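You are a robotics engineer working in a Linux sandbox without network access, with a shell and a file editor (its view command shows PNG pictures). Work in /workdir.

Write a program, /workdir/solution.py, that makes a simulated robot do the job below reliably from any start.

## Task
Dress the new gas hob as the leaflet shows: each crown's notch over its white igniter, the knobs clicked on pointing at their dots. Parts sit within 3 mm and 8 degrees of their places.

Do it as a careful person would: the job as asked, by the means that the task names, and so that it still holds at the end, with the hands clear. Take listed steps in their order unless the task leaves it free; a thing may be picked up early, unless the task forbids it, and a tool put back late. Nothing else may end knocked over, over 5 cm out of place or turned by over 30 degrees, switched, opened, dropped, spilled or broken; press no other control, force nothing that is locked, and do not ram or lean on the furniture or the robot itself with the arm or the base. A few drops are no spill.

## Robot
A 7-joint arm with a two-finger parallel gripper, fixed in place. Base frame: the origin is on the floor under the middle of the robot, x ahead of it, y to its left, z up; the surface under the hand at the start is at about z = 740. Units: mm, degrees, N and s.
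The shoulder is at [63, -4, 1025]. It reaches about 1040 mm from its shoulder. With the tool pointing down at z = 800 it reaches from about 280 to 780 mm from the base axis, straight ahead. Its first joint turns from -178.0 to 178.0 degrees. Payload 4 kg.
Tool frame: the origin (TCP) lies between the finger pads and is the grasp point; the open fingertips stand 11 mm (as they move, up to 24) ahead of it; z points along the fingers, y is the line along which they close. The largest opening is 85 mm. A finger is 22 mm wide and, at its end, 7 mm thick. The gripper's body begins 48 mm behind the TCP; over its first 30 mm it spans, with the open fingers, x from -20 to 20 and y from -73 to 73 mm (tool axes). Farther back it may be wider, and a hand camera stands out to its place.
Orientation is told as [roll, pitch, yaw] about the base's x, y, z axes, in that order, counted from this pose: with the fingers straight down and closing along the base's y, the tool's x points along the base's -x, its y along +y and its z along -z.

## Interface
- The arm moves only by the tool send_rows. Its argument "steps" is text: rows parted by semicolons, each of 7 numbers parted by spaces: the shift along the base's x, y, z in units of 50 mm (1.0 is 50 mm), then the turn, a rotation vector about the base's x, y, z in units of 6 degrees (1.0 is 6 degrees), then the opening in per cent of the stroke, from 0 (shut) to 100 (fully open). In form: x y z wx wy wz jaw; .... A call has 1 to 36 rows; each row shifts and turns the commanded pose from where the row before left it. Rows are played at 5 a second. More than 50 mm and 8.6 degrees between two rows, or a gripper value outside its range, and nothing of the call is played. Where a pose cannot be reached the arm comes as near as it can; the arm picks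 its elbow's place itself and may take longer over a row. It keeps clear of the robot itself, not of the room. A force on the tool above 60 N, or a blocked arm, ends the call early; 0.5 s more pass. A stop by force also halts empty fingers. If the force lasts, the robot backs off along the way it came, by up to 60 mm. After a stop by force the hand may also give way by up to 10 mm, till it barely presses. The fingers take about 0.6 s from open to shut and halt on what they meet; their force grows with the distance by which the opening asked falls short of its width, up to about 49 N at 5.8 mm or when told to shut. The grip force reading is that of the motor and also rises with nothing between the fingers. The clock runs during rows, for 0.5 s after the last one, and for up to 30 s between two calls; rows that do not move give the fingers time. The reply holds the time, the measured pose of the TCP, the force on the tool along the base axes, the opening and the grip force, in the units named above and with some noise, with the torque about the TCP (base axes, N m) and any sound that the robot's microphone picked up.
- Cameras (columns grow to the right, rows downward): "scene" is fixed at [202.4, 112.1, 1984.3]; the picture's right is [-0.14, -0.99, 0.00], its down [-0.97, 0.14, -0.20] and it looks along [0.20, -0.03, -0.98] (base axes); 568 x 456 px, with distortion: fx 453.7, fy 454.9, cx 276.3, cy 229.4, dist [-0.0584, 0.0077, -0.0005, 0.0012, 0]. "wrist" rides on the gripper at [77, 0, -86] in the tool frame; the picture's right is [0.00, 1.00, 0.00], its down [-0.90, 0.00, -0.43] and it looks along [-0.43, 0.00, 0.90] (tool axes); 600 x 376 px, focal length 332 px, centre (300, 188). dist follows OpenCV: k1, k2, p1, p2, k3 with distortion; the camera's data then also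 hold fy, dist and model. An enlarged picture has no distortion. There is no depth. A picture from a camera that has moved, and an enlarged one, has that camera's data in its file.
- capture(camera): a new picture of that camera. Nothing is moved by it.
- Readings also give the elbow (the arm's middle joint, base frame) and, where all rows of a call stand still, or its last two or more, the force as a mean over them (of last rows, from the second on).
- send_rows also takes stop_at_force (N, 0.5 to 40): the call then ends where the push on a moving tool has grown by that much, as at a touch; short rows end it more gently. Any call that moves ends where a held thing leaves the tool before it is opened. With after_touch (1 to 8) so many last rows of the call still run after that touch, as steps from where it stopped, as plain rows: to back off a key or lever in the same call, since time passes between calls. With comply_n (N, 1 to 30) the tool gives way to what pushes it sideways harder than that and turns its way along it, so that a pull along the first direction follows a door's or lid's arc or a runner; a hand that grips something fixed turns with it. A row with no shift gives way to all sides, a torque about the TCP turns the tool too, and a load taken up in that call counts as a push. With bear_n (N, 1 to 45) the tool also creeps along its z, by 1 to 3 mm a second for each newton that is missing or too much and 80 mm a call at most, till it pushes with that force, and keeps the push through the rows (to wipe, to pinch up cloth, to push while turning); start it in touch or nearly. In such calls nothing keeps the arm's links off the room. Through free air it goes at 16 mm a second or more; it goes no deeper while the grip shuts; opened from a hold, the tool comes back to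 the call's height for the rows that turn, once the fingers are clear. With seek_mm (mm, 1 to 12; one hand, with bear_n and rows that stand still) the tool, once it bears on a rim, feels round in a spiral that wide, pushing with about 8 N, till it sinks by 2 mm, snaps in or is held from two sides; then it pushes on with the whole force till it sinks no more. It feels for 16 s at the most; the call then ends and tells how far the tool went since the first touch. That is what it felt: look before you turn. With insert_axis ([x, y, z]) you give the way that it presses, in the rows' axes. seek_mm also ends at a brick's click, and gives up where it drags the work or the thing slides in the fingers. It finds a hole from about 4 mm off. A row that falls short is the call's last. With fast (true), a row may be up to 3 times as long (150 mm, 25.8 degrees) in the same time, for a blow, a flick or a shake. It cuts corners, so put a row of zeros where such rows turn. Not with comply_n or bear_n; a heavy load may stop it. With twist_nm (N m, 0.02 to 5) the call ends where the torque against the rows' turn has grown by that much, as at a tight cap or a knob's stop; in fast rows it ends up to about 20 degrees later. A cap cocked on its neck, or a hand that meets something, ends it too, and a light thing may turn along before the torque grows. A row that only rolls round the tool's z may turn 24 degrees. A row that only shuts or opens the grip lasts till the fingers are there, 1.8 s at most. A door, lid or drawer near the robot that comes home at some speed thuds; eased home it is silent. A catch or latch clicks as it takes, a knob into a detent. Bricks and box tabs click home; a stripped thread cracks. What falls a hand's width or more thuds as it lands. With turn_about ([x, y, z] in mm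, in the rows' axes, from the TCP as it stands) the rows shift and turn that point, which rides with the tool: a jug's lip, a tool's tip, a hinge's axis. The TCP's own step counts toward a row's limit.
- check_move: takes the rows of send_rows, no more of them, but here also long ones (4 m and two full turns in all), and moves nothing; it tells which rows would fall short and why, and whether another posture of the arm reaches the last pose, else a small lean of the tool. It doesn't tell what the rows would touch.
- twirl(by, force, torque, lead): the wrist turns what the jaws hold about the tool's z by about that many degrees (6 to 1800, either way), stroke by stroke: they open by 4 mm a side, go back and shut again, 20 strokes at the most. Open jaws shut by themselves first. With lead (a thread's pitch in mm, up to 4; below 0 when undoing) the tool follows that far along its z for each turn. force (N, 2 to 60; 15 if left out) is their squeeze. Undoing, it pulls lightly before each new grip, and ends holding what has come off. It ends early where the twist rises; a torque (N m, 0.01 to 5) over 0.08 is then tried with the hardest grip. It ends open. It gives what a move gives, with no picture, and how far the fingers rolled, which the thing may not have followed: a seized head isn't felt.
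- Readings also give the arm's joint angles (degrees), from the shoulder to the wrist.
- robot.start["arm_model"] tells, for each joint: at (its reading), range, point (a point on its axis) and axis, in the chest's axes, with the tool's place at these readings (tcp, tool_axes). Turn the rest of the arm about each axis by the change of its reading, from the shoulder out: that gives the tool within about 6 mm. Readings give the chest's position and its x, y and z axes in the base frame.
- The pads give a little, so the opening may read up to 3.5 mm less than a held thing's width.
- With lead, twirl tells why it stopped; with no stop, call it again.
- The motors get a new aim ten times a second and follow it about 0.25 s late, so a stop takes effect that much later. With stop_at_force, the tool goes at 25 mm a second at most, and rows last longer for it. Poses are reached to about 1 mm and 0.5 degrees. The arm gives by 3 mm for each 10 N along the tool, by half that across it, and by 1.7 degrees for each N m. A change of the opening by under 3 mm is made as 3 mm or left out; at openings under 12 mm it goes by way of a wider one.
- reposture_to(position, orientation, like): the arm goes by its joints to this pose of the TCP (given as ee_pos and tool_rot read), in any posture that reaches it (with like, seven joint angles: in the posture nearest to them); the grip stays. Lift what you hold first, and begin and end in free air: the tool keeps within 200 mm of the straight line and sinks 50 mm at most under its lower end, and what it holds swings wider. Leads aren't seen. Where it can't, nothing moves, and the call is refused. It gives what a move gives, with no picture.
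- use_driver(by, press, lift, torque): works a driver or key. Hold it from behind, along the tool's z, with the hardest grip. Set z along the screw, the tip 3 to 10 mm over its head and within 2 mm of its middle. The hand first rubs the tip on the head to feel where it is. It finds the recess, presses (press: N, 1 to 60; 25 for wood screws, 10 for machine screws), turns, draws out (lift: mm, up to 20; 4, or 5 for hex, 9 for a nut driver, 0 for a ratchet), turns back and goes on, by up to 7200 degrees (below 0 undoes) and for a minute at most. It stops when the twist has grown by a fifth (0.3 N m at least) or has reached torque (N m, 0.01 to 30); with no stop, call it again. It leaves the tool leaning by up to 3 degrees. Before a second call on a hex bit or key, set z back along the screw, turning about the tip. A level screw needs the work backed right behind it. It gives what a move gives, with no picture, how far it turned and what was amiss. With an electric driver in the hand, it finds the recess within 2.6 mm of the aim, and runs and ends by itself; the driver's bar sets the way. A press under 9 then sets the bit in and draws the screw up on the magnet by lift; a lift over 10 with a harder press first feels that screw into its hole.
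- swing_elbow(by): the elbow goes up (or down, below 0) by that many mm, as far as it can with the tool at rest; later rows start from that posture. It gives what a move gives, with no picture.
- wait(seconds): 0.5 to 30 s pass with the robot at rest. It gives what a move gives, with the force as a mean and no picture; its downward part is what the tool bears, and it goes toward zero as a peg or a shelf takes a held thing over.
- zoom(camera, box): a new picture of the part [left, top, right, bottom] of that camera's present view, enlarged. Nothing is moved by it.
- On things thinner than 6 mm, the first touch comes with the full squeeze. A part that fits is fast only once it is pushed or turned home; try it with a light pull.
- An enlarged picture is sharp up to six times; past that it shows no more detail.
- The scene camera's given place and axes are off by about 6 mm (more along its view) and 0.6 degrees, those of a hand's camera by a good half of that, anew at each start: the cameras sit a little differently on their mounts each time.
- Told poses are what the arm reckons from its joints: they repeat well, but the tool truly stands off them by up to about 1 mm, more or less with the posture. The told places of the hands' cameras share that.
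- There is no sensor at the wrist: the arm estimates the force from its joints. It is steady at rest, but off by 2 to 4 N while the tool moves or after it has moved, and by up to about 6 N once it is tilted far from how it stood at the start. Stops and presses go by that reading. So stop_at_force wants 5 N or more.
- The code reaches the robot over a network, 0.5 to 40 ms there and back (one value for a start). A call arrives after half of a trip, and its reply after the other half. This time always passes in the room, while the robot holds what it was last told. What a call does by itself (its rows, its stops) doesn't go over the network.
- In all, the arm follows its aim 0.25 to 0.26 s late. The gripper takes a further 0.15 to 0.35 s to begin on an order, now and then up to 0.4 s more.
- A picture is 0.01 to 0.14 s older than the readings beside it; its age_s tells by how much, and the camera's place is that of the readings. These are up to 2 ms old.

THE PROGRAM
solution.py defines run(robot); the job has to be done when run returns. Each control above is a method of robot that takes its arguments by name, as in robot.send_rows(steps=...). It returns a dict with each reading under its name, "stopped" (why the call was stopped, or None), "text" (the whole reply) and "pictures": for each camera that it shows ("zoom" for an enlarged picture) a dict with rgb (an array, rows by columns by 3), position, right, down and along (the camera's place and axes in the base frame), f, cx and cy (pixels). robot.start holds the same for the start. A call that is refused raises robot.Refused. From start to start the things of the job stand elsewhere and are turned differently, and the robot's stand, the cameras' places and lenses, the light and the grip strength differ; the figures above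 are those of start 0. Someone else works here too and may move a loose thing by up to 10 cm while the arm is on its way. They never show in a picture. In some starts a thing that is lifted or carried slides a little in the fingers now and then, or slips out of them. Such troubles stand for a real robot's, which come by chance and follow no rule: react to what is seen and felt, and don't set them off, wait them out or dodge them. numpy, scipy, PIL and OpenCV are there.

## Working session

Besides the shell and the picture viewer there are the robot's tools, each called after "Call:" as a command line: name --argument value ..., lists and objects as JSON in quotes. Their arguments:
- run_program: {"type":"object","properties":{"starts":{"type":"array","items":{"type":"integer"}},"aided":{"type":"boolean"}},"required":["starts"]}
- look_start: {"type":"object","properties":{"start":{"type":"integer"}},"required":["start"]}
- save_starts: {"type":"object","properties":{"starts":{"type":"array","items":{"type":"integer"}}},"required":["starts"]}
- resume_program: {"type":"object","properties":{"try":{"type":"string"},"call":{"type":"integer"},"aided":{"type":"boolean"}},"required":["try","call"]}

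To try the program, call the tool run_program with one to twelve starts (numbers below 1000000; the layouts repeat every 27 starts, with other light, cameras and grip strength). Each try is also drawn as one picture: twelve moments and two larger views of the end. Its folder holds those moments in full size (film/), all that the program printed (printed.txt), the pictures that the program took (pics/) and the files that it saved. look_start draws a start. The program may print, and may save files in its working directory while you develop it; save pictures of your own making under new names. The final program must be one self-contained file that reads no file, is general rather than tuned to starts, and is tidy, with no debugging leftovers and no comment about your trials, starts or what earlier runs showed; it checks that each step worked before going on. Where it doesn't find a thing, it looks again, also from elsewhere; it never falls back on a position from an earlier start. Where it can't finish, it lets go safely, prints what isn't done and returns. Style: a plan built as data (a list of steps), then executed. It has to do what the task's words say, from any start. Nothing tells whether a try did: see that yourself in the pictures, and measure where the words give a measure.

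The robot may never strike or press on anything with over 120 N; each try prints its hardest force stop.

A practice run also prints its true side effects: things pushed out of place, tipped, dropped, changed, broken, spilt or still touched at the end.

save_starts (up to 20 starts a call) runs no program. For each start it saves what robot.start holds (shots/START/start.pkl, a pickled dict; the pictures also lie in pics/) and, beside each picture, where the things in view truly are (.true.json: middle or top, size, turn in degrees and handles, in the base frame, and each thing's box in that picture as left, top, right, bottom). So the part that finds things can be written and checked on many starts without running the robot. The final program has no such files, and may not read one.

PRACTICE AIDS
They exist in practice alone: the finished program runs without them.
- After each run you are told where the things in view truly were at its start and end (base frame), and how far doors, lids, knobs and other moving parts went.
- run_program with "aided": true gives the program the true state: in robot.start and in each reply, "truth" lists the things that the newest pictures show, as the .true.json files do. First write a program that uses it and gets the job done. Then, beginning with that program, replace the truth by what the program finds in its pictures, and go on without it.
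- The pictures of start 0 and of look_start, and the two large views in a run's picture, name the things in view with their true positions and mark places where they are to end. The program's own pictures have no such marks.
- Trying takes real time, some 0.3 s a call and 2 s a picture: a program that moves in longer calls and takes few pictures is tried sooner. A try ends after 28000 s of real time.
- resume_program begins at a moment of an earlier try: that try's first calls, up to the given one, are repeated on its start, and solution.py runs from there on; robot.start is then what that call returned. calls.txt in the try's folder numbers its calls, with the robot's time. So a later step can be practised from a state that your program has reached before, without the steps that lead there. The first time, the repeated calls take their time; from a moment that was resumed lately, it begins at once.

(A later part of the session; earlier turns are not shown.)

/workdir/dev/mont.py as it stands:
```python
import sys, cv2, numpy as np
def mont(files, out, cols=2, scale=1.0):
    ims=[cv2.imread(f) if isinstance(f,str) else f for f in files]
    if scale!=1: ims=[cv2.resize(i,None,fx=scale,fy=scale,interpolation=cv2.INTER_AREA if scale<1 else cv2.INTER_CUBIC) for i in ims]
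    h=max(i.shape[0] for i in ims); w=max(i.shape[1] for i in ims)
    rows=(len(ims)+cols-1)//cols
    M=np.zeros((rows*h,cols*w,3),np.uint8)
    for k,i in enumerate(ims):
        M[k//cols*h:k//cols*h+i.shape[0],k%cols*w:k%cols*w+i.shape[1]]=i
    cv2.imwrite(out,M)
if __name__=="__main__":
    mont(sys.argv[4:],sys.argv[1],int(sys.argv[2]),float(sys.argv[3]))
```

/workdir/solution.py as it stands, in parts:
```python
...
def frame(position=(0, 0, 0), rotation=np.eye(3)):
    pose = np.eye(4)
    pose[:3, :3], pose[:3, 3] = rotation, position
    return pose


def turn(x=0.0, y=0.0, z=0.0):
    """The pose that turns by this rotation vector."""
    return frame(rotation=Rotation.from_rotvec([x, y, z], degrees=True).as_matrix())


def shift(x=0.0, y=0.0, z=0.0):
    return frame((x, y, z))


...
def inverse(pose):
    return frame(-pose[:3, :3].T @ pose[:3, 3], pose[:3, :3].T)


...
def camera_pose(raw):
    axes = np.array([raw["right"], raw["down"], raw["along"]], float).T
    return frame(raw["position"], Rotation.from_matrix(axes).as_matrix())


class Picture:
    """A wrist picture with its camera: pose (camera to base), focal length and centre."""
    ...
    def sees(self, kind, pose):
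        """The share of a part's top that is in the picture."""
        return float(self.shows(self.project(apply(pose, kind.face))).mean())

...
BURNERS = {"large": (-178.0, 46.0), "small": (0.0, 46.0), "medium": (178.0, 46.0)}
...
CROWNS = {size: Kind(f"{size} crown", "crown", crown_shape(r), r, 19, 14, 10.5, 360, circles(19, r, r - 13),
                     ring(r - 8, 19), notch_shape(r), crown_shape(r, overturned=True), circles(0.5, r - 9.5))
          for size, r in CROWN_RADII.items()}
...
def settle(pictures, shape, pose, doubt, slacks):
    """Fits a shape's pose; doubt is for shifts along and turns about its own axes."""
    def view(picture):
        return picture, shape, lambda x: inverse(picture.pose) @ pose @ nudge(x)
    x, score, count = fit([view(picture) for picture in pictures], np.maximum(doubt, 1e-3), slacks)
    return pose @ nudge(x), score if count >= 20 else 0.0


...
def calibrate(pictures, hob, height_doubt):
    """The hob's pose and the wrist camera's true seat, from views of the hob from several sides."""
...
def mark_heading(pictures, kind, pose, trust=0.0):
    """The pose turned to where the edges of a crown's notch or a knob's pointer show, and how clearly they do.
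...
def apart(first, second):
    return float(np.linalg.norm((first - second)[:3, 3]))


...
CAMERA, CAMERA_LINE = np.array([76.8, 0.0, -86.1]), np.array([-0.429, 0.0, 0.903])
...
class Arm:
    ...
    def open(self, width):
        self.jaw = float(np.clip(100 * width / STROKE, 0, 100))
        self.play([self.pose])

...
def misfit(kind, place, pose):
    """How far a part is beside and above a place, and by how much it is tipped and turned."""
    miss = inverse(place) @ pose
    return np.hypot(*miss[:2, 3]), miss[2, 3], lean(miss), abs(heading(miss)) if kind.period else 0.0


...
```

Call:
run_program --starts '[7020,8101,9182,10265,11346,12428,13509,14591,15672,16753,17839,18920]'

```text
start 7020: the program ran to its end; ended at 786 s after 493 calls; force stops 0; side effects: none; picture: runs/040_start7020/film.png
truly, at the start (base frame, mm): large burner crown middle [435.0, -342.0, 749.0], turned 12.0 degrees; small burner crown middle [453.0, -242.0, 749.0], turned 4.0 degrees; medium burner crown middle [306.0, -283.0, 749.0], turned 137.0 degrees; large burner cap middle [680.0, -299.0, 747.0], turned -166.0 degrees; small burner cap middle [349.0, -365.0, 747.0], turned 2.0 degrees; medium burner cap middle [464.0, -493.0, 747.0], turned 52.0 degrees; brass knob bezel middle [636.0, -57.0, 744.0], turned 65.0 degrees; brass knob bezel middle [683.0, 37.0, 744.0], turned 158.0 degrees; brass knob bezel middle [650.0, -202.0, 744.0], turned -13.0 degrees; pan support middle [402.0, 483.0, 763.0], turned 89.0 degrees; pan support middle [646.0, 522.0, 763.0], turned -19.0 degrees; pan support middle [716.0, 283.0, 763.0], turned 22.0 degrees; hob knob middle [706.0, -114.0, 752.0], turned 145.0 degrees; hob knob middle [559.0, -274.0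, 752.0], turned -35.0 degrees; hob knob middle [631.0, -384.0, 752.0], turned 148.0 degrees; gas hob middle [441.0, 80.0, 772.0], turned -90.0 degrees
truly, at the end (base frame, mm): large burner crown middle [487.0, 258.0, 794.0], turned -90.0 degrees; medium burner crown middle [487.0, -98.0, 794.0], turned -90.0 degrees; large burner cap middle [487.0, 258.0, 805.0], turned -106.0 degrees; small burner cap middle [488.0, 80.0, 805.0], turned 63.0 degrees; medium burner cap middle [487.0, -99.0, 805.0], turned 113.0 degrees; brass knob bezel middle [341.0, 165.0, 788.0], turned 94.0 degrees; brass knob bezel middle [340.0, -5.0, 788.0], turned 121.0 degrees; brass knob bezel middle [341.0, 80.0, 788.0], turned 16.0 degrees; pan support middle [487.0, 80.0, 807.0], turned 0.0 degrees; pan support middle [486.0, -98.0, 807.0], turned -90.0 degrees; pan support middle [487.0, 258.0, 807.0], turned 0.0 degrees; hob knob middle [340.0, -5.0, 805.0], turned -90.0 degrees; hob knob middle [340.0, 80.0, 805.0], turned -90.0 degrees; hob knob middle [340.0, 165.0, 805.0], turned -90.0 degrees; gas hob middle [441.0, 80.0, 772.0], turned -90.0 degrees
the knob slipped out of the fingers; trying again
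the knob lies where it can't be lifted; trying again
The hob is dressed.

start 8101: the program ran to its end; ended at 632 s after 456 calls; force stops 0; side effects: none; picture: runs/040_start8101/film.png
truly, at the start (base frame, mm): large burner crown middle [568.0, 142.0, 749.0], turned 44.0 degrees; small burner crown middle [679.0, 142.0, 749.0], turned -57.0 degrees; medium burner crown middle [505.0, 67.0, 749.0], turned -55.0 degrees; large burner cap middle [628.0, -99.0, 747.0], turned -97.0 degrees; small burner cap middle [545.0, -4.0, 747.0], turned -102.0 degrees; medium burner cap middle [698.0, -31.0, 747.0], turned -48.0 degrees; brass knob bezel middle [486.0, 549.0, 744.0], turned -44.0 degrees; brass knob bezel middle [520.0, 439.0, 744.0], turned -48.0 degrees; brass knob bezel middle [584.0, 403.0, 744.0], turned -29.0 degrees; pan support middle [19.0, 667.0, 763.0], turned -47.0 degrees; pan support middle [155.0, 804.0, 763.0], turned -45.0 degrees; pan support middle [387.0, 728.0, 763.0], turned 91.0 degrees; hob knob middle [669.0, 323.0, 752.0], turned 153.0 degrees; hob knob middle [779.0, 247.0, 752.0], turned -89.0 degrees; hob knob middle [755.0, 173.0, 752.0], turned -144.0 degrees; gas hob middle [326.0, 368.0, 772.0], turned -45.0 degrees
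truly, at the end (base frame, mm): large burner crown middle [232.0, 526.0, 794.0], turned -45.0 degrees; medium burner crown middle [484.0, 275.0, 794.0], turned -46.0 degrees; large burner cap middle [232.0, 527.0, 805.0], turned -22.0 degrees; small burner cap middle [358.0, 400.0, 805.0], turned -57.0 degrees; medium burner cap middle [484.0, 275.0, 805.0], turned 60.0 degrees; brass knob bezel middle [315.0, 237.0, 788.0], turned -74.0 degrees; brass knob bezel middle [255.0, 297.0, 788.0], turned -34.0 degrees; brass knob bezel middle [195.0, 357.0, 788.0], turned 16.0 degrees; pan support middle [231.0, 526.0, 807.0], turned -135.0 degrees; pan support middle [484.0, 274.0, 807.0], turned -135.0 degrees; pan support middle [358.0, 401.0, 807.0], turned 45.0 degrees; hob knob middle [255.0, 297.0, 805.0], turned -45.0 degrees; hob knob middle [315.0, 237.0, 805.0], turned -45.0 degrees; hob knob middle [194.0, 357.0, 805.0], turned -45.0 degrees; gas hob middle [326.0, 368.0, 772.0], turned -45.0 degrees
the medium cap slipped out of the fingers; trying again
The hob is dressed.

start 9182: the program ran to its end; ended at 531 s after 407 calls; force stops 0; side effects: none; picture: runs/040_start9182/film.png
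truly, at the start (base frame, mm): large burner crown middle [420.0, -434.0, 749.0], turned 179.0 degrees; small burner crown middle [502.0, -451.0, 749.0], turned -169.0 degrees; medium burner crown middle [419.0, -350.0, 749.0], turned 99.0 degrees; large burner cap middle [379.0, -584.0, 747.0], turned 18.0 degrees; small burner cap middle [580.0, -571.0, 747.0], turned -51.0 degrees; medium burner cap middle [660.0, -563.0, 747.0], turned -85.0 degrees; brass knob bezel middle [664.0, 63.0, 744.0], turned 155.0 degrees; brass knob bezel middle [667.0, -164.0, 744.0], turned -74.0 degrees; brass knob bezel middle [634.0, -41.0, 744.0], turned 80.0 degrees; pan support middle [416.0, 517.0, 763.0], turned 1.0 degrees; pan support middle [703.0, 435.0, 763.0], turned -36.0 degrees; pan support middle [700.0, 200.0, 763.0], turned 6.0 degrees; hob knob middle [578.0, -347.0, 752.0], turned -136.0 degrees; hob knob middle [518.0, -367.0, 752.0], turned -2.0 degrees; hob knob middle [657.0, -415.0, 752.0], turned -49.0 degrees; gas hob middle [440.0, -20.0, 772.0], turned -90.0 degrees
truly, at the end (base frame, mm): large burner crown middle [487.0, 158.0, 794.0], turned -89.0 degrees; medium burner crown middle [487.0, -198.0, 794.0], turned -90.0 degrees; large burner cap middle [486.0, 158.0, 805.0], turned 108.0 degrees; small burner cap middle [486.0, -20.0, 805.0], turned -21.0 degrees; medium burner cap middle [486.0, -198.0, 805.0], turned -40.0 degrees; brass knob bezel middle [340.0, -105.0, 788.0], turned 79.0 degrees; brass knob bezel middle [341.0, -20.0, 788.0], turned -14.0 degrees; brass knob bezel middle [340.0, 65.0, 788.0], turned 96.0 degrees; pan support middle [487.0, -20.0, 807.0], turned -90.0 degrees; pan support middle [487.0, -199.0, 807.0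], turned -90.0 degrees; pan support middle [487.0, 158.0, 807.0], turned 0.0 degrees; hob knob middle [340.0, 65.0, 805.0], turned -89.0 degrees; hob knob middle [340.0, -20.0, 805.0], turned -90.0 degrees; hob knob middle [340.0, -105.0, 805.0], turned -90.0 degrees; gas hob middle [441.0, -20.0, 772.0], turned -90.0 degrees
The hob is dressed.

start 10265: the program ran to its end; ended at 743 s after 482 calls; force stops 0; side effects: none; picture: runs/040_start10265/film.png
truly, at the start (base frame, mm): large burner crown middle [443.0, -366.0, 749.0], turned -42.0 degrees; small burner crown middle [567.0, -374.0, 749.0], turned 85.0 degrees; medium burner crown middle [343.0, -323.0, 749.0], turned 75.0 degrees; large burner cap middle [330.0, -484.0, 747.0], turned -20.0 degrees; small burner cap middle [659.0, -490.0, 747.0], turned -3.0 degrees; medium burner cap middle [455.0, -468.0, 747.0], turned 142.0 degrees; brass knob bezel middle [688.0, 50.0, 744.0], turned -4.0 degrees; brass knob bezel middle [709.0, -49.0, 744.0], turned -104.0 degrees; brass knob bezel middle [638.0, -220.0, 744.0], turned -180.0 degrees; pan support middle [393.0, 474.0, 763.0], turned -38.0 degrees; pan support middle [672.0, 461.0, 763.0], turned -146.0 degrees; pan support middle [734.0, 210.0, 763.0], turned -90.0 degrees; hob knob middle [654.0, -139.0, 752.0], turned -92.0 degrees; hob knob middle [638.0, -293.0, 752.0], turned 71.0 degrees; hob knob middle [775.0, -491.0, 752.0], turned 21.0 degrees
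truly, at the end (base frame, mm): large burner crown middle [487.0, 208.0, 794.0], turned -90.0 degrees; medium burner crown middle [486.0, -148.0, 794.0], turned -90.0 degrees; large burner cap middle [486.0, 208.0, 805.0], turned 74.0 degrees; small burner cap middle [486.0, 31.0, 805.0], turned 27.0 degrees; medium burner cap middle [486.0, -148.0, 805.0], turned 173.0 degrees; brass knob bezel middle [341.0, 115.0, 788.0], turned 11.0 degrees; brass knob bezel middle [341.0, -55.0, 788.0], turned 31.0 degrees; brass knob bezel middle [341.0, 30.0, 788.0], turned -149.0 degrees; pan support middle [487.0, 208.0, 807.0], turned -90.0 degrees; pan support middle [487.0, 30.0, 807.0], turned 180.0 degrees; pan support middle [487.0, -148.0, 807.0], turned -90.0 degrees; hob knob middle [340.0, 115.0, 805.0], turned -90.0 degrees; hob knob middle [340.0, 30.0, 805.0], turned -94.0 degrees; hob knob middle [340.0, -55.0, 805.0], turned -90.0 degrees; gas hob middle [441.0, 30.0, 772.0], turned -90.0 degrees
the small crown slipped out of the fingers; trying again
The hob is dressed.

start 11346: the program ran to its end; ended at 707 s after 467 calls; force stops 0; side effects: none; picture: runs/040_start11346/film.png
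truly, at the start (base frame, mm): large burner crown middle [417.0, -435.0, 749.0], turned 141.0 degrees; small burner crown middle [511.0, -380.0, 749.0], turned 53.0 degrees; medium burner crown middle [295.0, -433.0, 749.0], turned 81.0 degrees; large burner cap middle [444.0, -539.0, 747.0], turned -115.0 degrees; small burner cap middle [717.0, -553.0, 747.0], turned -166.0 degrees; medium burner cap middle [617.0, -488.0, 747.0], turned -145.0 degrees; brass knob bezel middle [667.0, 29.0, 744.0], turned -40.0 degrees; brass knob bezel middle [669.0, -93.0, 744.0], turned -3.0 degrees; brass knob bezel middle [634.0, 171.0, 744.0], turned 42.0 degrees; pan support middle [384.0, 370.0, 763.0], turned 93.0 degrees; pan support middle [578.0, 444.0, 763.0], turned 2.0 degrees; pan support middle [821.0, 212.0, 763.0], turned 169.0 degrees; hob knob middle [691.0, -259.0, 752.0], turned -176.0 degrees; hob knob middle [641.0, -367.0, 752.0], turned -157.0 degrees; hob knob middle [799.0, -429.0, 752.0], turned 143.0 degrees; gas hob middle [440.0, -20.0, 772.0], turned -90.0 degrees
truly, at the end (base frame, mm): large burner crown middle [487.0, 158.0, 794.0], turned -90.0 degrees; medium burner crown middle [487.0, -198.0, 794.0], turned -91.0 degrees; large burner cap middle [487.0, 158.0, 805.0], turned -25.0 degrees; small burner cap middle [486.0, -20.0, 805.0], turned 165.0 degrees; medium burner cap middle [487.0, -198.0, 805.0], turned -145.0 degrees; brass knob bezel middle [341.0, -105.0, 788.0], turned -11.0 degrees; brass knob bezel middle [341.0, -20.0, 788.0], turned 30.0 degrees; brass knob bezel middle [340.0, 65.0, 788.0], turned 42.0 degrees; pan support middle [487.0, -20.0, 807.0], turned 0.0 degrees; pan support middle [487.0, 158.0, 807.0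], turned 0.0 degrees; pan support middle [487.0, -198.0, 807.0], turned -180.0 degrees; hob knob middle [340.0, -20.0, 805.0], turned -90.0 degrees; hob knob middle [340.0, 65.0, 805.0], turned -90.0 degrees; hob knob middle [340.0, -105.0, 805.0], turned -90.0 degrees; gas hob middle [441.0, -20.0, 772.0], turned -90.0 degrees
the small crown wasn't between the fingers; trying again
the pan support slipped out of the fingers; trying again
The hob is dressed.

start 12428: the program ran to its end; ended at 617 s after 443 calls; force stops 0; side effects: none; picture: runs/040_start12428/film.png
truly, at the start (base frame, mm): large burner crown middle [522.0, -326.0, 749.0], turned 77.0 degrees; small burner crown middle [612.0, -366.0, 749.0], turned 58.0 degrees; medium burner crown middle [380.0, -317.0, 749.0], turned 63.0 degrees; large burner cap middle [576.0, -487.0, 747.0], turned -17.0 degrees; small burner cap middle [779.0, -485.0, 747.0], turned -16.0 degrees; medium burner cap middle [391.0, -416.0, 747.0], turned -178.0 degrees; brass knob bezel middle [708.0, 58.0, 744.0], turned -144.0 degrees; brass knob bezel middle [696.0, -24.0, 744.0], turned -90.0 degrees; brass knob bezel middle [680.0, -117.0, 744.0], turned -108.0 degrees; pan support middle [435.0, 487.0, 763.0], turned 107.0 degrees; pan support middle [690.0, 448.0, 763.0], turned 177.0 degrees; pan support middle [833.0, 233.0, 763.0], turned -90.0 degrees; hob knob middle [671.0, -195.0, 752.0], turned 97.0 degrees; hob knob middle [685.0, -260.0, 752.0], turned -14.0 degrees; hob knob middle [679.0, -388.0, 752.0], turned -98.0 degrees; gas hob middle [491.0, 30.0, 772.0], turned -90.0 degrees
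truly, at the end (base frame, mm): large burner crown middle [537.0, 208.0, 794.0], turned -90.0 degrees; small burner crown middle [537.0, 30.0, 794.0], turned -89.0 degrees; medium burner crown middle [536.0, -148.0, 794.0], turned -90.0 degrees; large burner cap middle [537.0, 208.0, 805.0], turned 43.0 degrees; small burner cap middle [537.0, 30.0, 805.0], turned 74.0 degrees; medium burner cap middle [537.0, -148.0, 805.0], turned -148.0 degrees; brass knob bezel middle [390.0, -56.0, 788.0], turned -157.0 degrees; brass knob bezel middle [390.0, 30.0, 788.0], turned -75.0 degrees; brass knob bezel middle [391.0, 115.0, 788.0], turned -72.0 degrees; pan support middle [537.0, 208.0, 807.0], turned 90.0 degrees; pan support middle [537.0, -148.0, 807.0], turned -180.0 degrees; pan support middle [537.0, 30.0, 807.0], turned -90.0 degrees; hob knob middle [390.0, -55.0, 805.0], turned -90.0 degrees; hob knob middle [390.0, 30.0, 805.0], turned -90.0 degrees; hob knob middle [390.0, 115.0, 805.0], turned -90.0 degrees; gas hob middle [491.0, 30.0, 772.0], turned -90.0 degrees
the bezel slipped out of the fingers; trying again
The hob is dressed.

start 13509: the program ran to its end; ended at 589 s after 429 calls; force stops 0; side effects: none; picture: runs/040_start13509/film.png
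truly, at the start (base frame, mm): large burner crown middle [434.0, -313.0, 749.0], turned -89.0 degrees; small burner crown middle [520.0, -365.0, 749.0], turned 46.0 degrees; medium burner crown middle [425.0, -414.0, 749.0], turned 125.0 degrees; large burner cap middle [597.0, -463.0, 747.0], turned -70.0 degrees; small burner cap middle [524.0, -573.0, 747.0], turned 101.0 degrees; medium burner cap middle [390.0, -527.0, 747.0], turned 11.0 degrees; brass knob bezel middle [675.0, 54.0, 744.0], turned 117.0 degrees; brass knob bezel middle [689.0, -36.0, 744.0], turned 22.0 degrees; brass knob bezel middle [701.0, -277.0, 744.0], turned -25.0 degrees; pan support middle [355.0, 497.0, 763.0], turned -91.0 degrees; pan support middle [680.0, 477.0, 763.0], turned -7.0 degrees; pan support middle [779.0, 239.0, 763.0], turned 23.0 degrees; hob knob middle [699.0, -177.0, 752.0], turned 153.0 degrees; hob knob middle [624.0, -334.0, 752.0], turned 33.0 degrees; hob knob middle [805.0, -414.0, 752.0], turned -101.0 degrees
truly, at the end (base frame, mm): large burner crown middle [487.0, 209.0, 794.0], turned -90.0 degrees; medium burner crown middle [486.0, -148.0, 794.0], turned -90.0 degrees; large burner cap middle [487.0, 209.0, 805.0], turned -10.0 degrees; small burner cap middle [487.0, 30.0, 805.0], turned 157.0 degrees; medium burner cap middle [486.0, -148.0, 805.0], turned 42.0 degrees; brass knob bezel middle [341.0, 115.0, 788.0], turned 133.0 degrees; brass knob bezel middle [341.0, 30.0, 788.0], turned 66.0 degrees; brass knob bezel middle [341.0, -55.0, 788.0], turned 22.0 degrees; pan support middle [486.0, 208.0, 807.0], turned 180.0 degrees; pan support middle [487.0, -148.0, 807.0], turned -90.0 degrees; pan support middle [487.0, 30.0, 807.0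], turned 0.0 degrees; hob knob middle [340.0, 115.0, 805.0], turned -91.0 degrees; hob knob middle [340.0, 30.0, 805.0], turned -90.0 degrees; hob knob middle [340.0, -55.0, 805.0], turned -89.0 degrees; gas hob middle [441.0, 30.0, 772.0], turned -90.0 degrees
The hob is dressed.

start 14591: the program ran to its end; ended at 566 s after 439 calls; force stops 0; side effects: none; picture: runs/040_start14591/film.png
truly, at the start (base frame, mm): large burner crown middle [443.0, -316.0, 749.0], turned -85.0 degrees; small burner crown middle [563.0, -341.0, 749.0], turned -179.0 degrees; medium burner crown middle [332.0, -305.0, 749.0], turned 143.0 degrees; large burner cap middle [575.0, -448.0, 747.0], turned -145.0 degrees; small burner cap middle [400.0, -398.0, 747.0], turned 144.0 degrees; medium burner cap middle [360.0, -519.0, 747.0], turned 21.0 degrees; brass knob bezel middle [683.0, 60.0, 744.0], turned -82.0 degrees; brass knob bezel middle [686.0, -19.0, 744.0], turned -115.0 degrees; brass knob bezel middle [697.0, -123.0, 744.0], turned 136.0 degrees; pan support middle [466.0, 456.0, 763.0], turned -20.0 degrees; pan support middle [766.0, 449.0, 763.0], turned 40.0 degrees; pan support middle [770.0, 204.0, 763.0], turned 12.0 degrees; hob knob middle [716.0, -238.0, 752.0], turned -166.0 degrees; hob knob middle [631.0, -359.0, 752.0], turned -57.0 degrees; hob knob middle [687.0, -526.0, 752.0], turned 139.0 degrees; gas hob middle [491.0, 30.0, 772.0], turned -90.0 degrees
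truly, at the end (base frame, mm): large burner crown middle [537.0, 208.0, 794.0], turned -90.0 degrees; medium burner crown middle [537.0, -149.0, 794.0], turned -90.0 degrees; large burner cap middle [537.0, 208.0, 805.0], turned -85.0 degrees; small burner cap middle [537.0, 30.0, 805.0], turned -156.0 degrees; medium burner cap middle [537.0, -149.0, 805.0], turned 51.0 degrees; brass knob bezel middle [391.0, -55.0, 788.0], turned -96.0 degrees; brass knob bezel middle [390.0, 30.0, 788.0], turned -116.0 degrees; brass knob bezel middle [391.0, 115.0, 788.0], turned 167.0 degrees; pan support middle [537.0, 208.0, 807.0], turned -90.0 degrees; pan support middle [536.0, -149.0, 807.0], turned 0.0 degrees; pan support middle [537.0, 29.0, 807.0], turned 0.0 degrees; hob knob middle [390.0, 115.0, 805.0], turned -90.0 degrees; hob knob middle [390.0, 30.0, 805.0], turned -90.0 degrees; hob knob middle [390.0, -55.0, 805.0], turned -92.0 degrees; gas hob middle [491.0, 30.0, 772.0], turned -90.0 degrees
The hob is dressed.

start 15672: the program ran to its end; ended at 705 s after 570 calls; force stops 0; side effects: none; picture: runs/040_start15672/film.png
truly, at the start (base frame, mm): large burner crown middle [444.0, -267.0, 749.0], turned -58.0 degrees; small burner crown middle [540.0, -275.0, 749.0], turned -148.0 degrees; medium burner crown middle [296.0, -291.0, 749.0], turned 91.0 degrees; large burner cap middle [607.0, -422.0, 747.0], turned 59.0 degrees; small burner cap middle [322.0, -409.0, 747.0], turned -33.0 degrees; medium burner cap middle [479.0, -387.0, 747.0], turned -17.0 degrees; brass knob bezel middle [654.0, 51.0, 744.0], turned -177.0 degrees; brass knob bezel middle [692.0, -110.0, 744.0], turned 129.0 degrees; brass knob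 bezel middle [641.0, -190.0, 744.0], turned 122.0 degrees; pan support middle [439.0, 576.0, 763.0], turned 25.0 degrees; pan support middle [686.0, 498.0, 763.0], turned 86.0 degrees; pan support middle [811.0, 251.0, 763.0], turned 33.0 degrees; hob knob middle [667.0, -262.0, 752.0], turned -180.0 degrees; hob knob middle [625.0, -336.0, 752.0], turned -92.0 degrees; hob knob middle [711.0, -434.0, 752.0], turned -46.0 degrees; gas hob middle [441.0, 80.0, 772.0], turned -90.0 degrees
truly, at the end (base frame, mm): large burner crown middle [487.0, 258.0, 794.0], turned -91.0 degrees; medium burner crown middle [486.0, -98.0, 794.0], turned -89.0 degrees; large burner cap middle [487.0, 258.0, 805.0], turned 119.0 degrees; small burner cap middle [486.0, 80.0, 805.0], turned 26.0 degrees; medium burner cap middle [486.0, -98.0, 805.0], turned 14.0 degrees; brass knob bezel middle [341.0, 165.0, 788.0], turned -148.0 degrees; brass knob bezel middle [340.0, -5.0, 788.0], turned -172.0 degrees; brass knob bezel middle [341.0, 80.0, 788.0], turned 152.0 degrees; pan support middle [487.0, 258.0, 807.0], turned 0.0 degrees; pan support middle [486.0, -99.0, 807.0], turned 90.0 degrees; pan support middle [487.0, 80.0, 807.0], turned 0.0 degrees; hob knob middle [340.0, 165.0, 805.0], turned -90.0 degrees; hob knob middle [340.0, 80.0, 805.0], turned -88.0 degrees; hob knob middle [340.0, -5.0, 805.0], turned -91.0 degrees; gas hob middle [441.0, 80.0, 772.0], turned -90.0 degrees
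the knob can't be made out in the fingers; trying again
the knob can't be made out in the fingers; trying again
The hob is dressed.

start 16753: the program ran to its end; ended at 653 s after 464 calls; force stops 0; side effects: none; picture: runs/040_start16753/film.png
truly, at the start (base frame, mm): large burner crown middle [419.0, -392.0, 749.0], turned -169.0 degrees; small burner crown middle [558.0, -401.0, 749.0], turned 168.0 degrees; medium burner crown middle [308.0, -389.0, 749.0], turned 34.0 degrees; large burner cap middle [604.0, -522.0, 747.0], turned 115.0 degrees; small burner cap middle [305.0, -566.0, 747.0], turned 131.0 degrees; medium burner cap middle [472.0, -536.0, 747.0], turned -57.0 degrees; brass knob bezel middle [664.0, 27.0, 744.0], turned 15.0 degrees; brass knob bezel middle [640.0, -66.0, 744.0], turned 21.0 degrees; brass knob bezel middle [644.0, -187.0, 744.0], turned 147.0 degrees; pan support middle [390.0, 401.0, 763.0], turned -61.0 degrees; pan support middle [643.0, 442.0, 763.0], turned -13.0 degrees; pan support middle [754.0, 190.0, 763.0], turned 162.0 degrees; hob knob middle [669.0, -315.0, 752.0], turned 178.0 degrees; hob knob middle [635.0, -432.0, 752.0], turned 63.0 degrees; hob knob middle [828.0, -513.0, 752.0], turned 57.0 degrees; gas hob middle [440.0, -20.0, 772.0], turned -90.0 degrees
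truly, at the end (base frame, mm): large burner crown middle [487.0, 158.0, 794.0], turned -90.0 degrees; medium burner crown middle [486.0, -199.0, 794.0], turned -90.0 degrees; large burner cap middle [486.0, 158.0, 805.0], turned 175.0 degrees; small burner cap middle [487.0, -20.0, 805.0], turned -169.0 degrees; medium burner cap middle [486.0, -199.0, 805.0], turned -27.0 degrees; brass knob bezel middle [341.0, 65.0, 788.0], turned 30.0 degrees; brass knob bezel middle [340.0, -106.0, 788.0], turned 6.0 degrees; brass knob bezel middle [340.0, -20.0, 788.0], turned 162.0 degrees; pan support middle [487.0, 158.0, 807.0], turned -90.0 degrees; pan support middle [487.0, -198.0, 807.0], turned -90.0 degrees; pan support middle [487.0, -20.0, 807.0], turned 180.0 degrees; hob knob middle [340.0, 65.0, 805.0], turned -90.0 degrees; hob knob middle [340.0, -20.0, 805.0], turned -90.0 degrees; hob knob middle [340.0, -105.0, 805.0], turned -92.0 degrees; gas hob middle [441.0, -20.0, 772.0], turned -90.0 degrees
the medium crown wasn't between the fingers; trying again
The hob is dressed.

start 17839: the program ran to its end; ended at 903 s after 537 calls; force stops 0; side effects: none; picture: runs/040_start17839/film.png
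truly, at the start (base frame, mm): large burner crown middle [508.0, -309.0, 749.0], turned 105.0 degrees; small burner crown middle [593.0, -318.0, 749.0], turned 155.0 degrees; medium burner crown middle [390.0, -267.0, 749.0], turned -73.0 degrees; large burner cap middle [606.0, -426.0, 747.0], turned 100.0 degrees; small burner cap middle [336.0, -508.0, 747.0], turned 166.0 degrees; medium burner cap middle [431.0, -443.0, 747.0], turned -175.0 degrees; brass knob bezel middle [690.0, 90.0, 744.0], turned 18.0 degrees; brass knob bezel middle [657.0, 4.0, 744.0], turned 83.0 degrees; brass knob bezel middle [633.0, -82.0, 744.0], turned -177.0 degrees; pan support middle [375.0, 573.0, 763.0], turned 177.0 degrees; pan support middle [646.0, 531.0, 763.0], turned 11.0 degrees; pan support middle [740.0, 247.0, 763.0], turned 81.0 degrees; hob knob middle [651.0, -185.0, 752.0], turned -96.0 degrees; hob knob middle [692.0, -284.0, 752.0], turned 10.0 degrees; hob knob middle [703.0, -344.0, 752.0], turned 94.0 degrees
truly, at the end (base frame, mm): large burner crown middle [487.0, 258.0, 794.0], turned -90.0 degrees; medium burner crown middle [487.0, -98.0, 794.0], turned -91.0 degrees; large burner cap middle [487.0, 258.0, 805.0], turned 160.0 degrees; small burner cap middle [487.0, 80.0, 805.0], turned -168.0 degrees; medium burner cap middle [487.0, -97.0, 805.0], turned -115.0 degrees; brass knob bezel middle [340.0, -5.0, 788.0], turned 3.0 degrees; brass knob bezel middle [341.0, 165.0, 788.0], turned 113.0 degrees; brass knob bezel middle [340.0, 80.0, 788.0], turned -148.0 degrees; pan support middle [487.0, 258.0, 807.0], turned 90.0 degrees; pan support middle [487.0, -98.0, 807.0], turned 0.0 degrees; pan support middle [487.0, 80.0, 807.0],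 turned 90.0 degrees; hob knob middle [340.0, 165.0, 805.0], turned -94.0 degrees; hob knob middle [340.0, 80.0, 805.0], turned -90.0 degrees; hob knob middle [340.0, -5.0, 805.0], turned -90.0 degrees; gas hob middle [441.0, 80.0, 772.0], turned -90.0 degrees
the medium crown slipped out of the fingers; trying again
the small cap wasn't between the fingers; trying again
The hob is dressed.

start 18920: the program ran to its end; ended at 528 s after 409 calls; force stops 0; side effects: none; picture: runs/040_start18920/film.png
truly, at the start (base frame, mm): large burner crown middle [590.0, 121.0, 749.0], turned 97.0 degrees; small burner crown middle [663.0, 189.0, 749.0], turned -119.0 degrees; medium burner crown middle [484.0, 42.0, 749.0], turned 135.0 degrees; large burner cap middle [559.0, -24.0, 747.0], turned -53.0 degrees; small burner cap middle [812.0, 131.0, 747.0], turned 49.0 degrees; medium burner cap middle [721.0, -10.0, 747.0], turned 43.0 degrees; brass knob bezel middle [464.0, 503.0, 744.0], turned 130.0 degrees; brass knob bezel middle [579.0, 444.0, 744.0], turned 62.0 degrees; brass knob bezel middle [715.0, 95.0, 744.0], turned -164.0 degrees; pan support middle [21.0, 678.0, 763.0], turned -174.0 degrees; pan support middle [219.0, 858.0, 763.0], turned -86.0 degrees; pan support middle [428.0, 718.0, 763.0], turned 62.0 degrees; hob knob middle [678.0, 369.0, 752.0], turned 131.0 degrees; hob knob middle [698.0, 287.0, 752.0], turned -165.0 degrees; hob knob middle [765.0, 200.0, 752.0], turned -101.0 degrees; gas hob middle [326.0, 368.0, 772.0], turned -45.0 degrees
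truly, at the end (base frame, mm): large burner crown middle [232.0, 527.0, 794.0], turned -45.0 degrees; medium burner crown middle [484.0, 275.0, 794.0], turned -45.0 degrees; large burner cap middle [232.0, 527.0, 805.0], turned 22.0 degrees; small burner cap middle [358.0, 401.0, 805.0], turned 94.0 degrees; medium burner cap middle [485.0, 276.0, 805.0], turned 89.0 degrees; brass knob bezel middle [254.0, 298.0, 788.0], turned 131.0 degrees; brass knob bezel middle [315.0, 237.0, 788.0], turned 107.0 degrees; brass knob bezel middle [195.0, 358.0, 788.0], turned -104.0 degrees; pan support middle [232.0, 526.0, 807.0], turned 135.0 degrees; pan support middle [484.0, 274.0, 807.0], turned 135.0 degrees; pan support middle [358.0, 401.0, 807.0], turned 45.0 degrees; hob knob middle [315.0, 237.0, 805.0], turned -45.0 degrees; hob knob middle [255.0, 297.0, 805.0], turned -45.0 degrees; hob knob middle [194.0, 357.0, 805.0], turned -46.0 degrees; gas hob middle [326.0, 368.0, 772.0], turned -45.0 degrees
The hob is dressed.
```

```bash
cd /workdir; md5sum solution.py runs/040_*/solution.py | awk '{print $1}' | sort | uniq -c; cd dev; cat > m36.py <<'E'
from common import *
from multiprocessing import Pool
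MT=frame(CAMERA,np.array([[0,1,0],[-.903,0,-.429],[-.429,0,.903]]).T)
HOBS={7020:(440.5,80,-90),8101:(325.5,368,-45),9182:(440.5,-20,-90),10265:(440.5,30,-90),11346:(440.5,-20,-90),12428:(490.5,30,-90),13509:(440.5,30,-90),14591:(490.5,30,-90),15672:(440.5,80,-90),16753:(440.5,-20,-90),17839:(440.5,80,-90),18920:(325.5,368,-45)}
def pic(f,m=np.eye(4)):
    raw=json.load(open(f[:-3]+'json')); raw['rgb']=cv2.imread(f)[...,::-1]
    p=Picture(raw,camera_pose(raw)@inverse(MT),85,m,np.eye(4)); p.tag=f.split('/')[-1][:-4]; return p
def one(n):
    d=f'../runs/040_start{n}/pics/'; x,y,a=HOBS[n]
    W=[pic(f) for f in sorted(glob.glob(d+'*wrist.png'))[1:8]]
    hob,m,s=calibrate(W,shift(x,y,784)@turn(z=a),0.3)
    k=CROWNS['small']; seat=hob@shift(*BURNERS['small'],1); last=None
    for f in sorted(glob.glob(d+'*zoom.png')):
        p=pic(f,m)
        if p.sees(k,seat)<.9 or p.f<700: continue
        q,s=settle([p],k.shape,seat,(2,2,2,1,1,0),(3,1.5,.8,.4))
        if s<.6 or apart(q,seat)>4: continue
        q,e=mark_heading([p],k,q)
        if e<.3: continue
        q,_=settle([p],k.mark,q,(0,0,0,0,0,2),(.5,.25)); last=(p,q,s)
    if not last: return n,None,np.zeros((376,600,3),np.uint8)
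    p,q,s=last
    return n,(p.tag,np.round(misfit(k,seat,q),1).tolist(),round(s,2)),p.rgb[...,::-1].astype(np.uint8)
if __name__=='__main__':
    with Pool(4) as P: R=P.map(one,HOBS)
    for n,r,_ in R: print(n,r)
    g=lambda ims,w,h:np.vstack([np.hstack([cv2.resize(i,(w,h)) for i in ims[j:j+4]]) for j in (0,4,8)])
    cv2.imwrite('a.png',g([r[2] for r in R],320,200))
    cv2.imwrite('b.png',g([cv2.imread(f'../runs/040_start{n}/film.png')[600:,640:] for n in HOBS],480,300))
E
python3 m36.py
```

```text
     13 e3b8e3f8e0732f2bb91da6fd94c97499
7020 ('080_zoom', [0.5, 0.1, 0.2, 5.9], 0.77)
8101 ('090_zoom', [0.8, -0.2, 0.2, 1.0], 0.77)
9182 ('082_zoom', [0.9, 0.0, 0.2, 35.7], 0.8)
10265 ('153_zoom', [0.5, 0.1, 0.2, 0.6], 0.84)
11346 ('116_zoom', [0.2, 0.0, 0.1, 0.7], 0.8)
12428 ('085_zoom', [0.4, 0.2, 0.3, 0.8], 0.81)
13509 ('086_zoom', [0.6, -0.2, 0.1, 0.1], 0.78)
14591 ('080_zoom', [1.3, -0.2, 0.3, 0.4], 0.75)
15672 ('084_zoom', [0.0, 0.2, 0.2, 0.4], 0.84)
16753 None
17839 ('156_zoom', [0.3, 0.5, 0.5, 0.2], 0.83)
18920 ('079_zoom', [0.6, 0.1, 0.2, 0.5], 0.81)
```

View /workdir/dev/a.png

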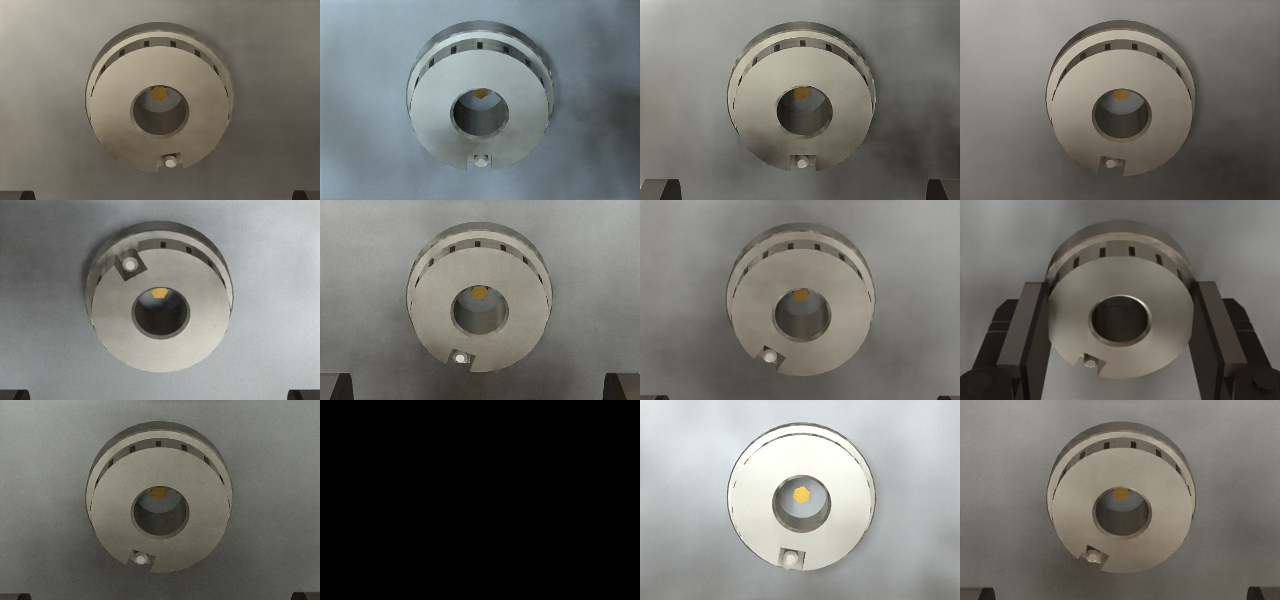

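View /workdir/dev/b.png

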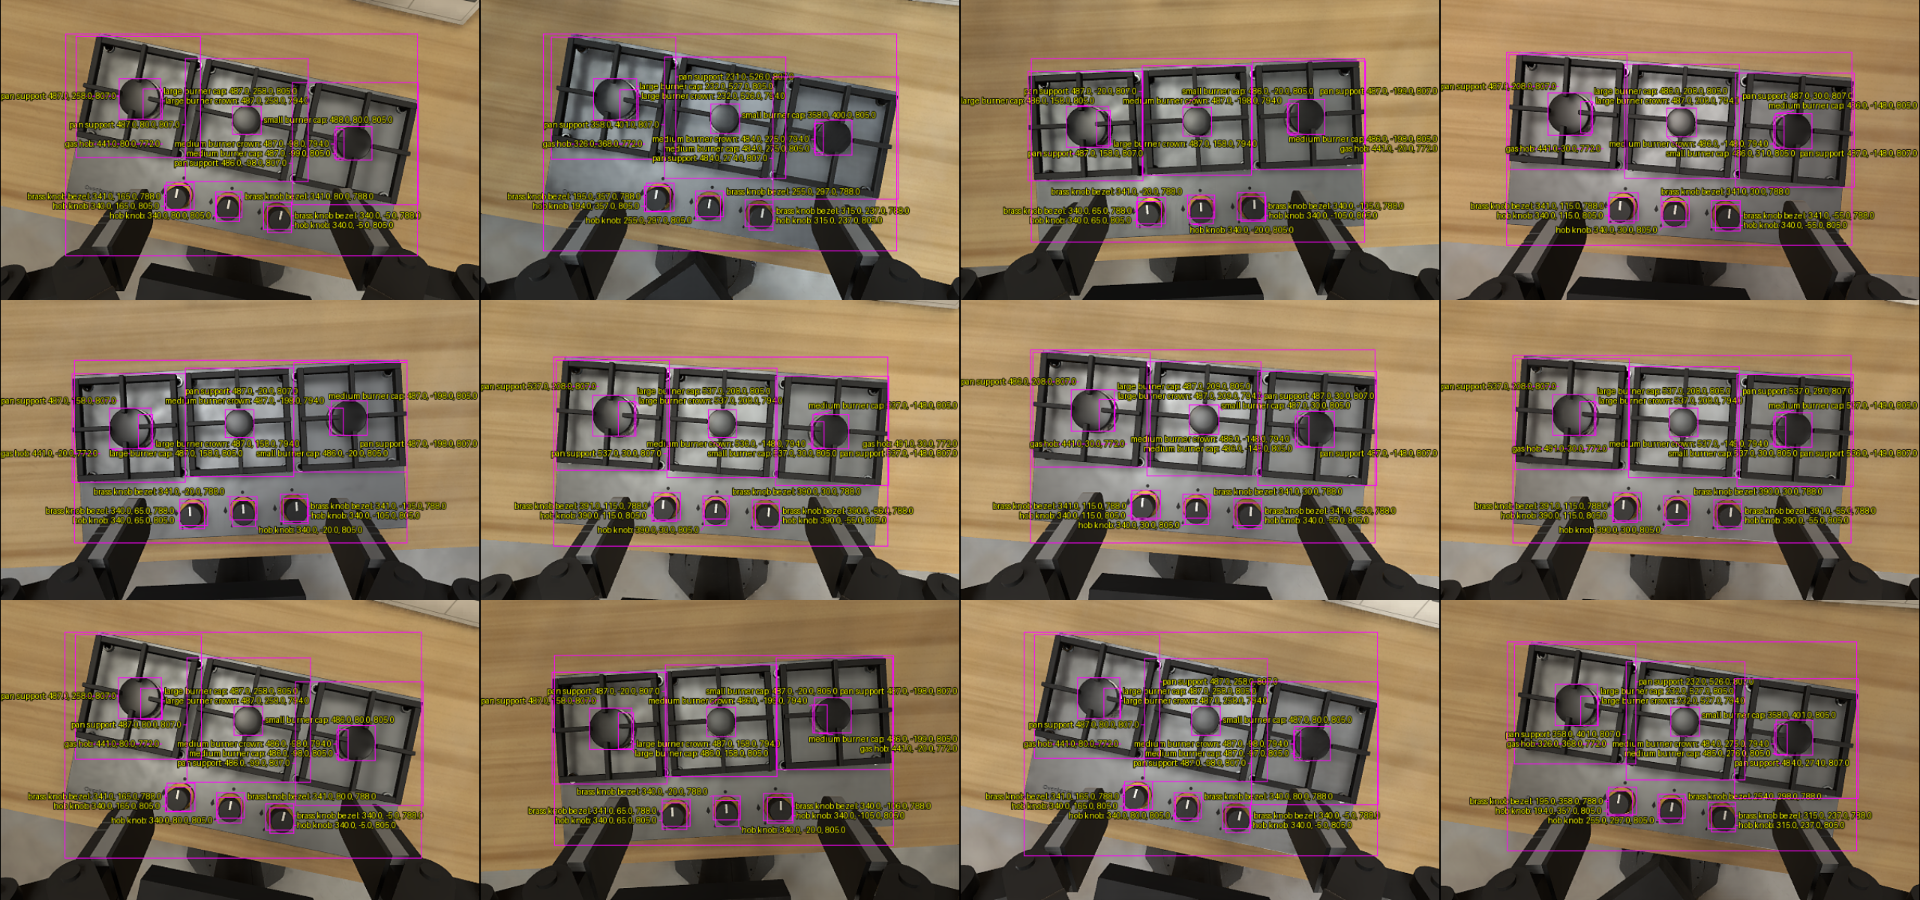

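```bash
cd /workdir; md5sum solution.py; wc -l solution.py; cat dev/m36.py; ls runs | tail -15; ls runs/040_start16753/pics | head -150; cat runs/040_start16753/printed.txt | head -80
```

```text
e3b8e3f8e0732f2bb91da6fd94c97499  solution.py
1804 solution.py
from common import *
from multiprocessing import Pool
MT=frame(CAMERA,np.array([[0,1,0],[-.903,0,-.429],[-.429,0,.903]]).T)
HOBS={7020:(440.5,80,-90),8101:(325.5,368,-45),9182:(440.5,-20,-90),10265:(440.5,30,-90),11346:(440.5,-20,-90),12428:(490.5,30,-90),13509:(440.5,30,-90),14591:(490.5,30,-90),15672:(440.5,80,-90),16753:(440.5,-20,-90),17839:(440.5,80,-90),18920:(325.5,368,-45)}
def pic(f,m=np.eye(4)):
    raw=json.load(open(f[:-3]+'json')); raw['rgb']=cv2.imread(f)[...,::-1]
    p=Picture(raw,camera_pose(raw)@inverse(MT),85,m,np.eye(4)); p.tag=f.split('/')[-1][:-4]; return p
def one(n):
    d=f'../runs/040_start{n}/pics/'; x,y,a=HOBS[n]
    W=[pic(f) for f in sorted(glob.glob(d+'*wrist.png'))[1:8]]
    hob,m,s=calibrate(W,shift(x,y,784)@turn(z=a),0.3)
    k=CROWNS['small']; seat=hob@shift(*BURNERS['small'],1); last=None
    for f in sorted(glob.glob(d+'*zoom.png')):
        p=pic(f,m)
        if p.sees(k,seat)<.9 or p.f<700: continue
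        q,s=settle([p],k.shape,seat,(2,2,2,1,1,0),(3,1.5,.8,.4))
        if s<.6 or apart(q,seat)>4: continue
        q,e=mark_heading([p],k,q)
        if e<.3: continue
        q,_=settle([p],k.mark,q,(0,0,0,0,0,2),(.5,.25)); last=(p,q,s)
    if not last: return n,None,np.zeros((376,600,3),np.uint8)
    p,q,s=last
    return n,(p.tag,np.round(misfit(k,seat,q),1).tolist(),round(s,2)),p.rgb[...,::-1].astype(np.uint8)
if __name__=='__main__':
    with Pool(4) as P: R=P.map(one,HOBS)
    for n,r,_ in R: print(n,r)
    g=lambda ims,w,h:np.vstack([np.hstack([cv2.resize(i,(w,h)) for i in ims[j:j+4]]) for j in (0,4,8)])
    cv2.imwrite('a.png',g([r[2] for r in R],320,200))
    cv2.imwrite('b.png',g([cv2.imread(f'../runs/040_start{n}/film.png')[600:,640:] for n in HOBS],480,300))
038_start2245
039_start1108
039_start113
040_start10265
040_start11346
040_start12428
040_start13509
040_start14591
040_start15672
040_start16753
040_start17839
040_start18920
040_start7020
040_start8101
040_start9182
000_scene.json
000_scene.png
000_wrist.json
000_wrist.png
005_wrist.json
005_wrist.png
009_wrist.json
009_wrist.png
011_wrist.json
011_wrist.png
015_wrist.json
015_wrist.png
018_wrist.json
018_wrist.png
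020_wrist.json
020_wrist.png
023_wrist.json
023_wrist.png
032_wrist.json
032_wrist.png
034_wrist.json
034_wrist.png
035_zoom.json
035_zoom.png
043_wrist.json
043_wrist.png
044_zoom.json
044_zoom.png
046_wrist.json
046_wrist.png
047_zoom.json
047_zoom.png
049_wrist.json
049_wrist.png
050_zoom.json
050_zoom.png
054_wrist.json
054_wrist.png
055_zoom.json
055_zoom.png
058_wrist.json
058_wrist.png
060_wrist.json
060_wrist.png
061_zoom.json
061_zoom.png
069_wrist.json
069_wrist.png
070_zoom.json
070_zoom.png
073_wrist.json
073_wrist.png
074_zoom.json
074_zoom.png
076_wrist.json
076_wrist.png
077_zoom.json
077_zoom.png
080_wrist.json
080_wrist.png
081_zoom.json
081_zoom.png
084_wrist.json
084_wrist.png
086_wrist.json
086_wrist.png
087_zoom.json
087_zoom.png
097_wrist.json
097_wrist.png
099_wrist.json
099_wrist.png
103_wrist.json
103_wrist.png
107_wrist.json
107_wrist.png
108_zoom.json
108_zoom.png
110_wrist.json
110_wrist.png
111_zoom.json
111_zoom.png
115_wrist.json
115_wrist.png
116_zoom.json
116_zoom.png
118_wrist.json
118_wrist.png
121_wrist.json
121_wrist.png
122_zoom.json
122_zoom.png
129_wrist.json
129_wrist.png
130_zoom.json
130_zoom.png
132_wrist.json
132_wrist.png
133_zoom.json
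133_zoom.png
135_wrist.json
135_wrist.png
136_zoom.json
136_zoom.png
139_wrist.json
139_wrist.png
140_zoom.json
140_zoom.png
143_wrist.json
143_wrist.png
145_wrist.json
145_wrist.png
146_zoom.json
146_zoom.png
153_wrist.json
153_wrist.png
154_zoom.json
154_zoom.png
156_wrist.json
156_wrist.png
157_zoom.json
157_zoom.png
159_wrist.json
159_wrist.png
160_zoom.json
160_zoom.png
162_wrist.json
162_wrist.png
163_zoom.json
163_zoom.png
167_wrist.json
167_wrist.png
168_zoom.json
168_zoom.png
171_wrist.json
171_wrist.png
173_wrist.json
173_wrist.png
174_zoom.json
174_zoom.png
181_wrist.json
181_wrist.png
182_zoom.json
182_zoom.png
184_wrist.json
184_wrist.png
185_zoom.json
185_zoom.png
187_wrist.json
187_wrist.png
the medium crown wasn't between the fingers; trying again
The hob is dressed.
```

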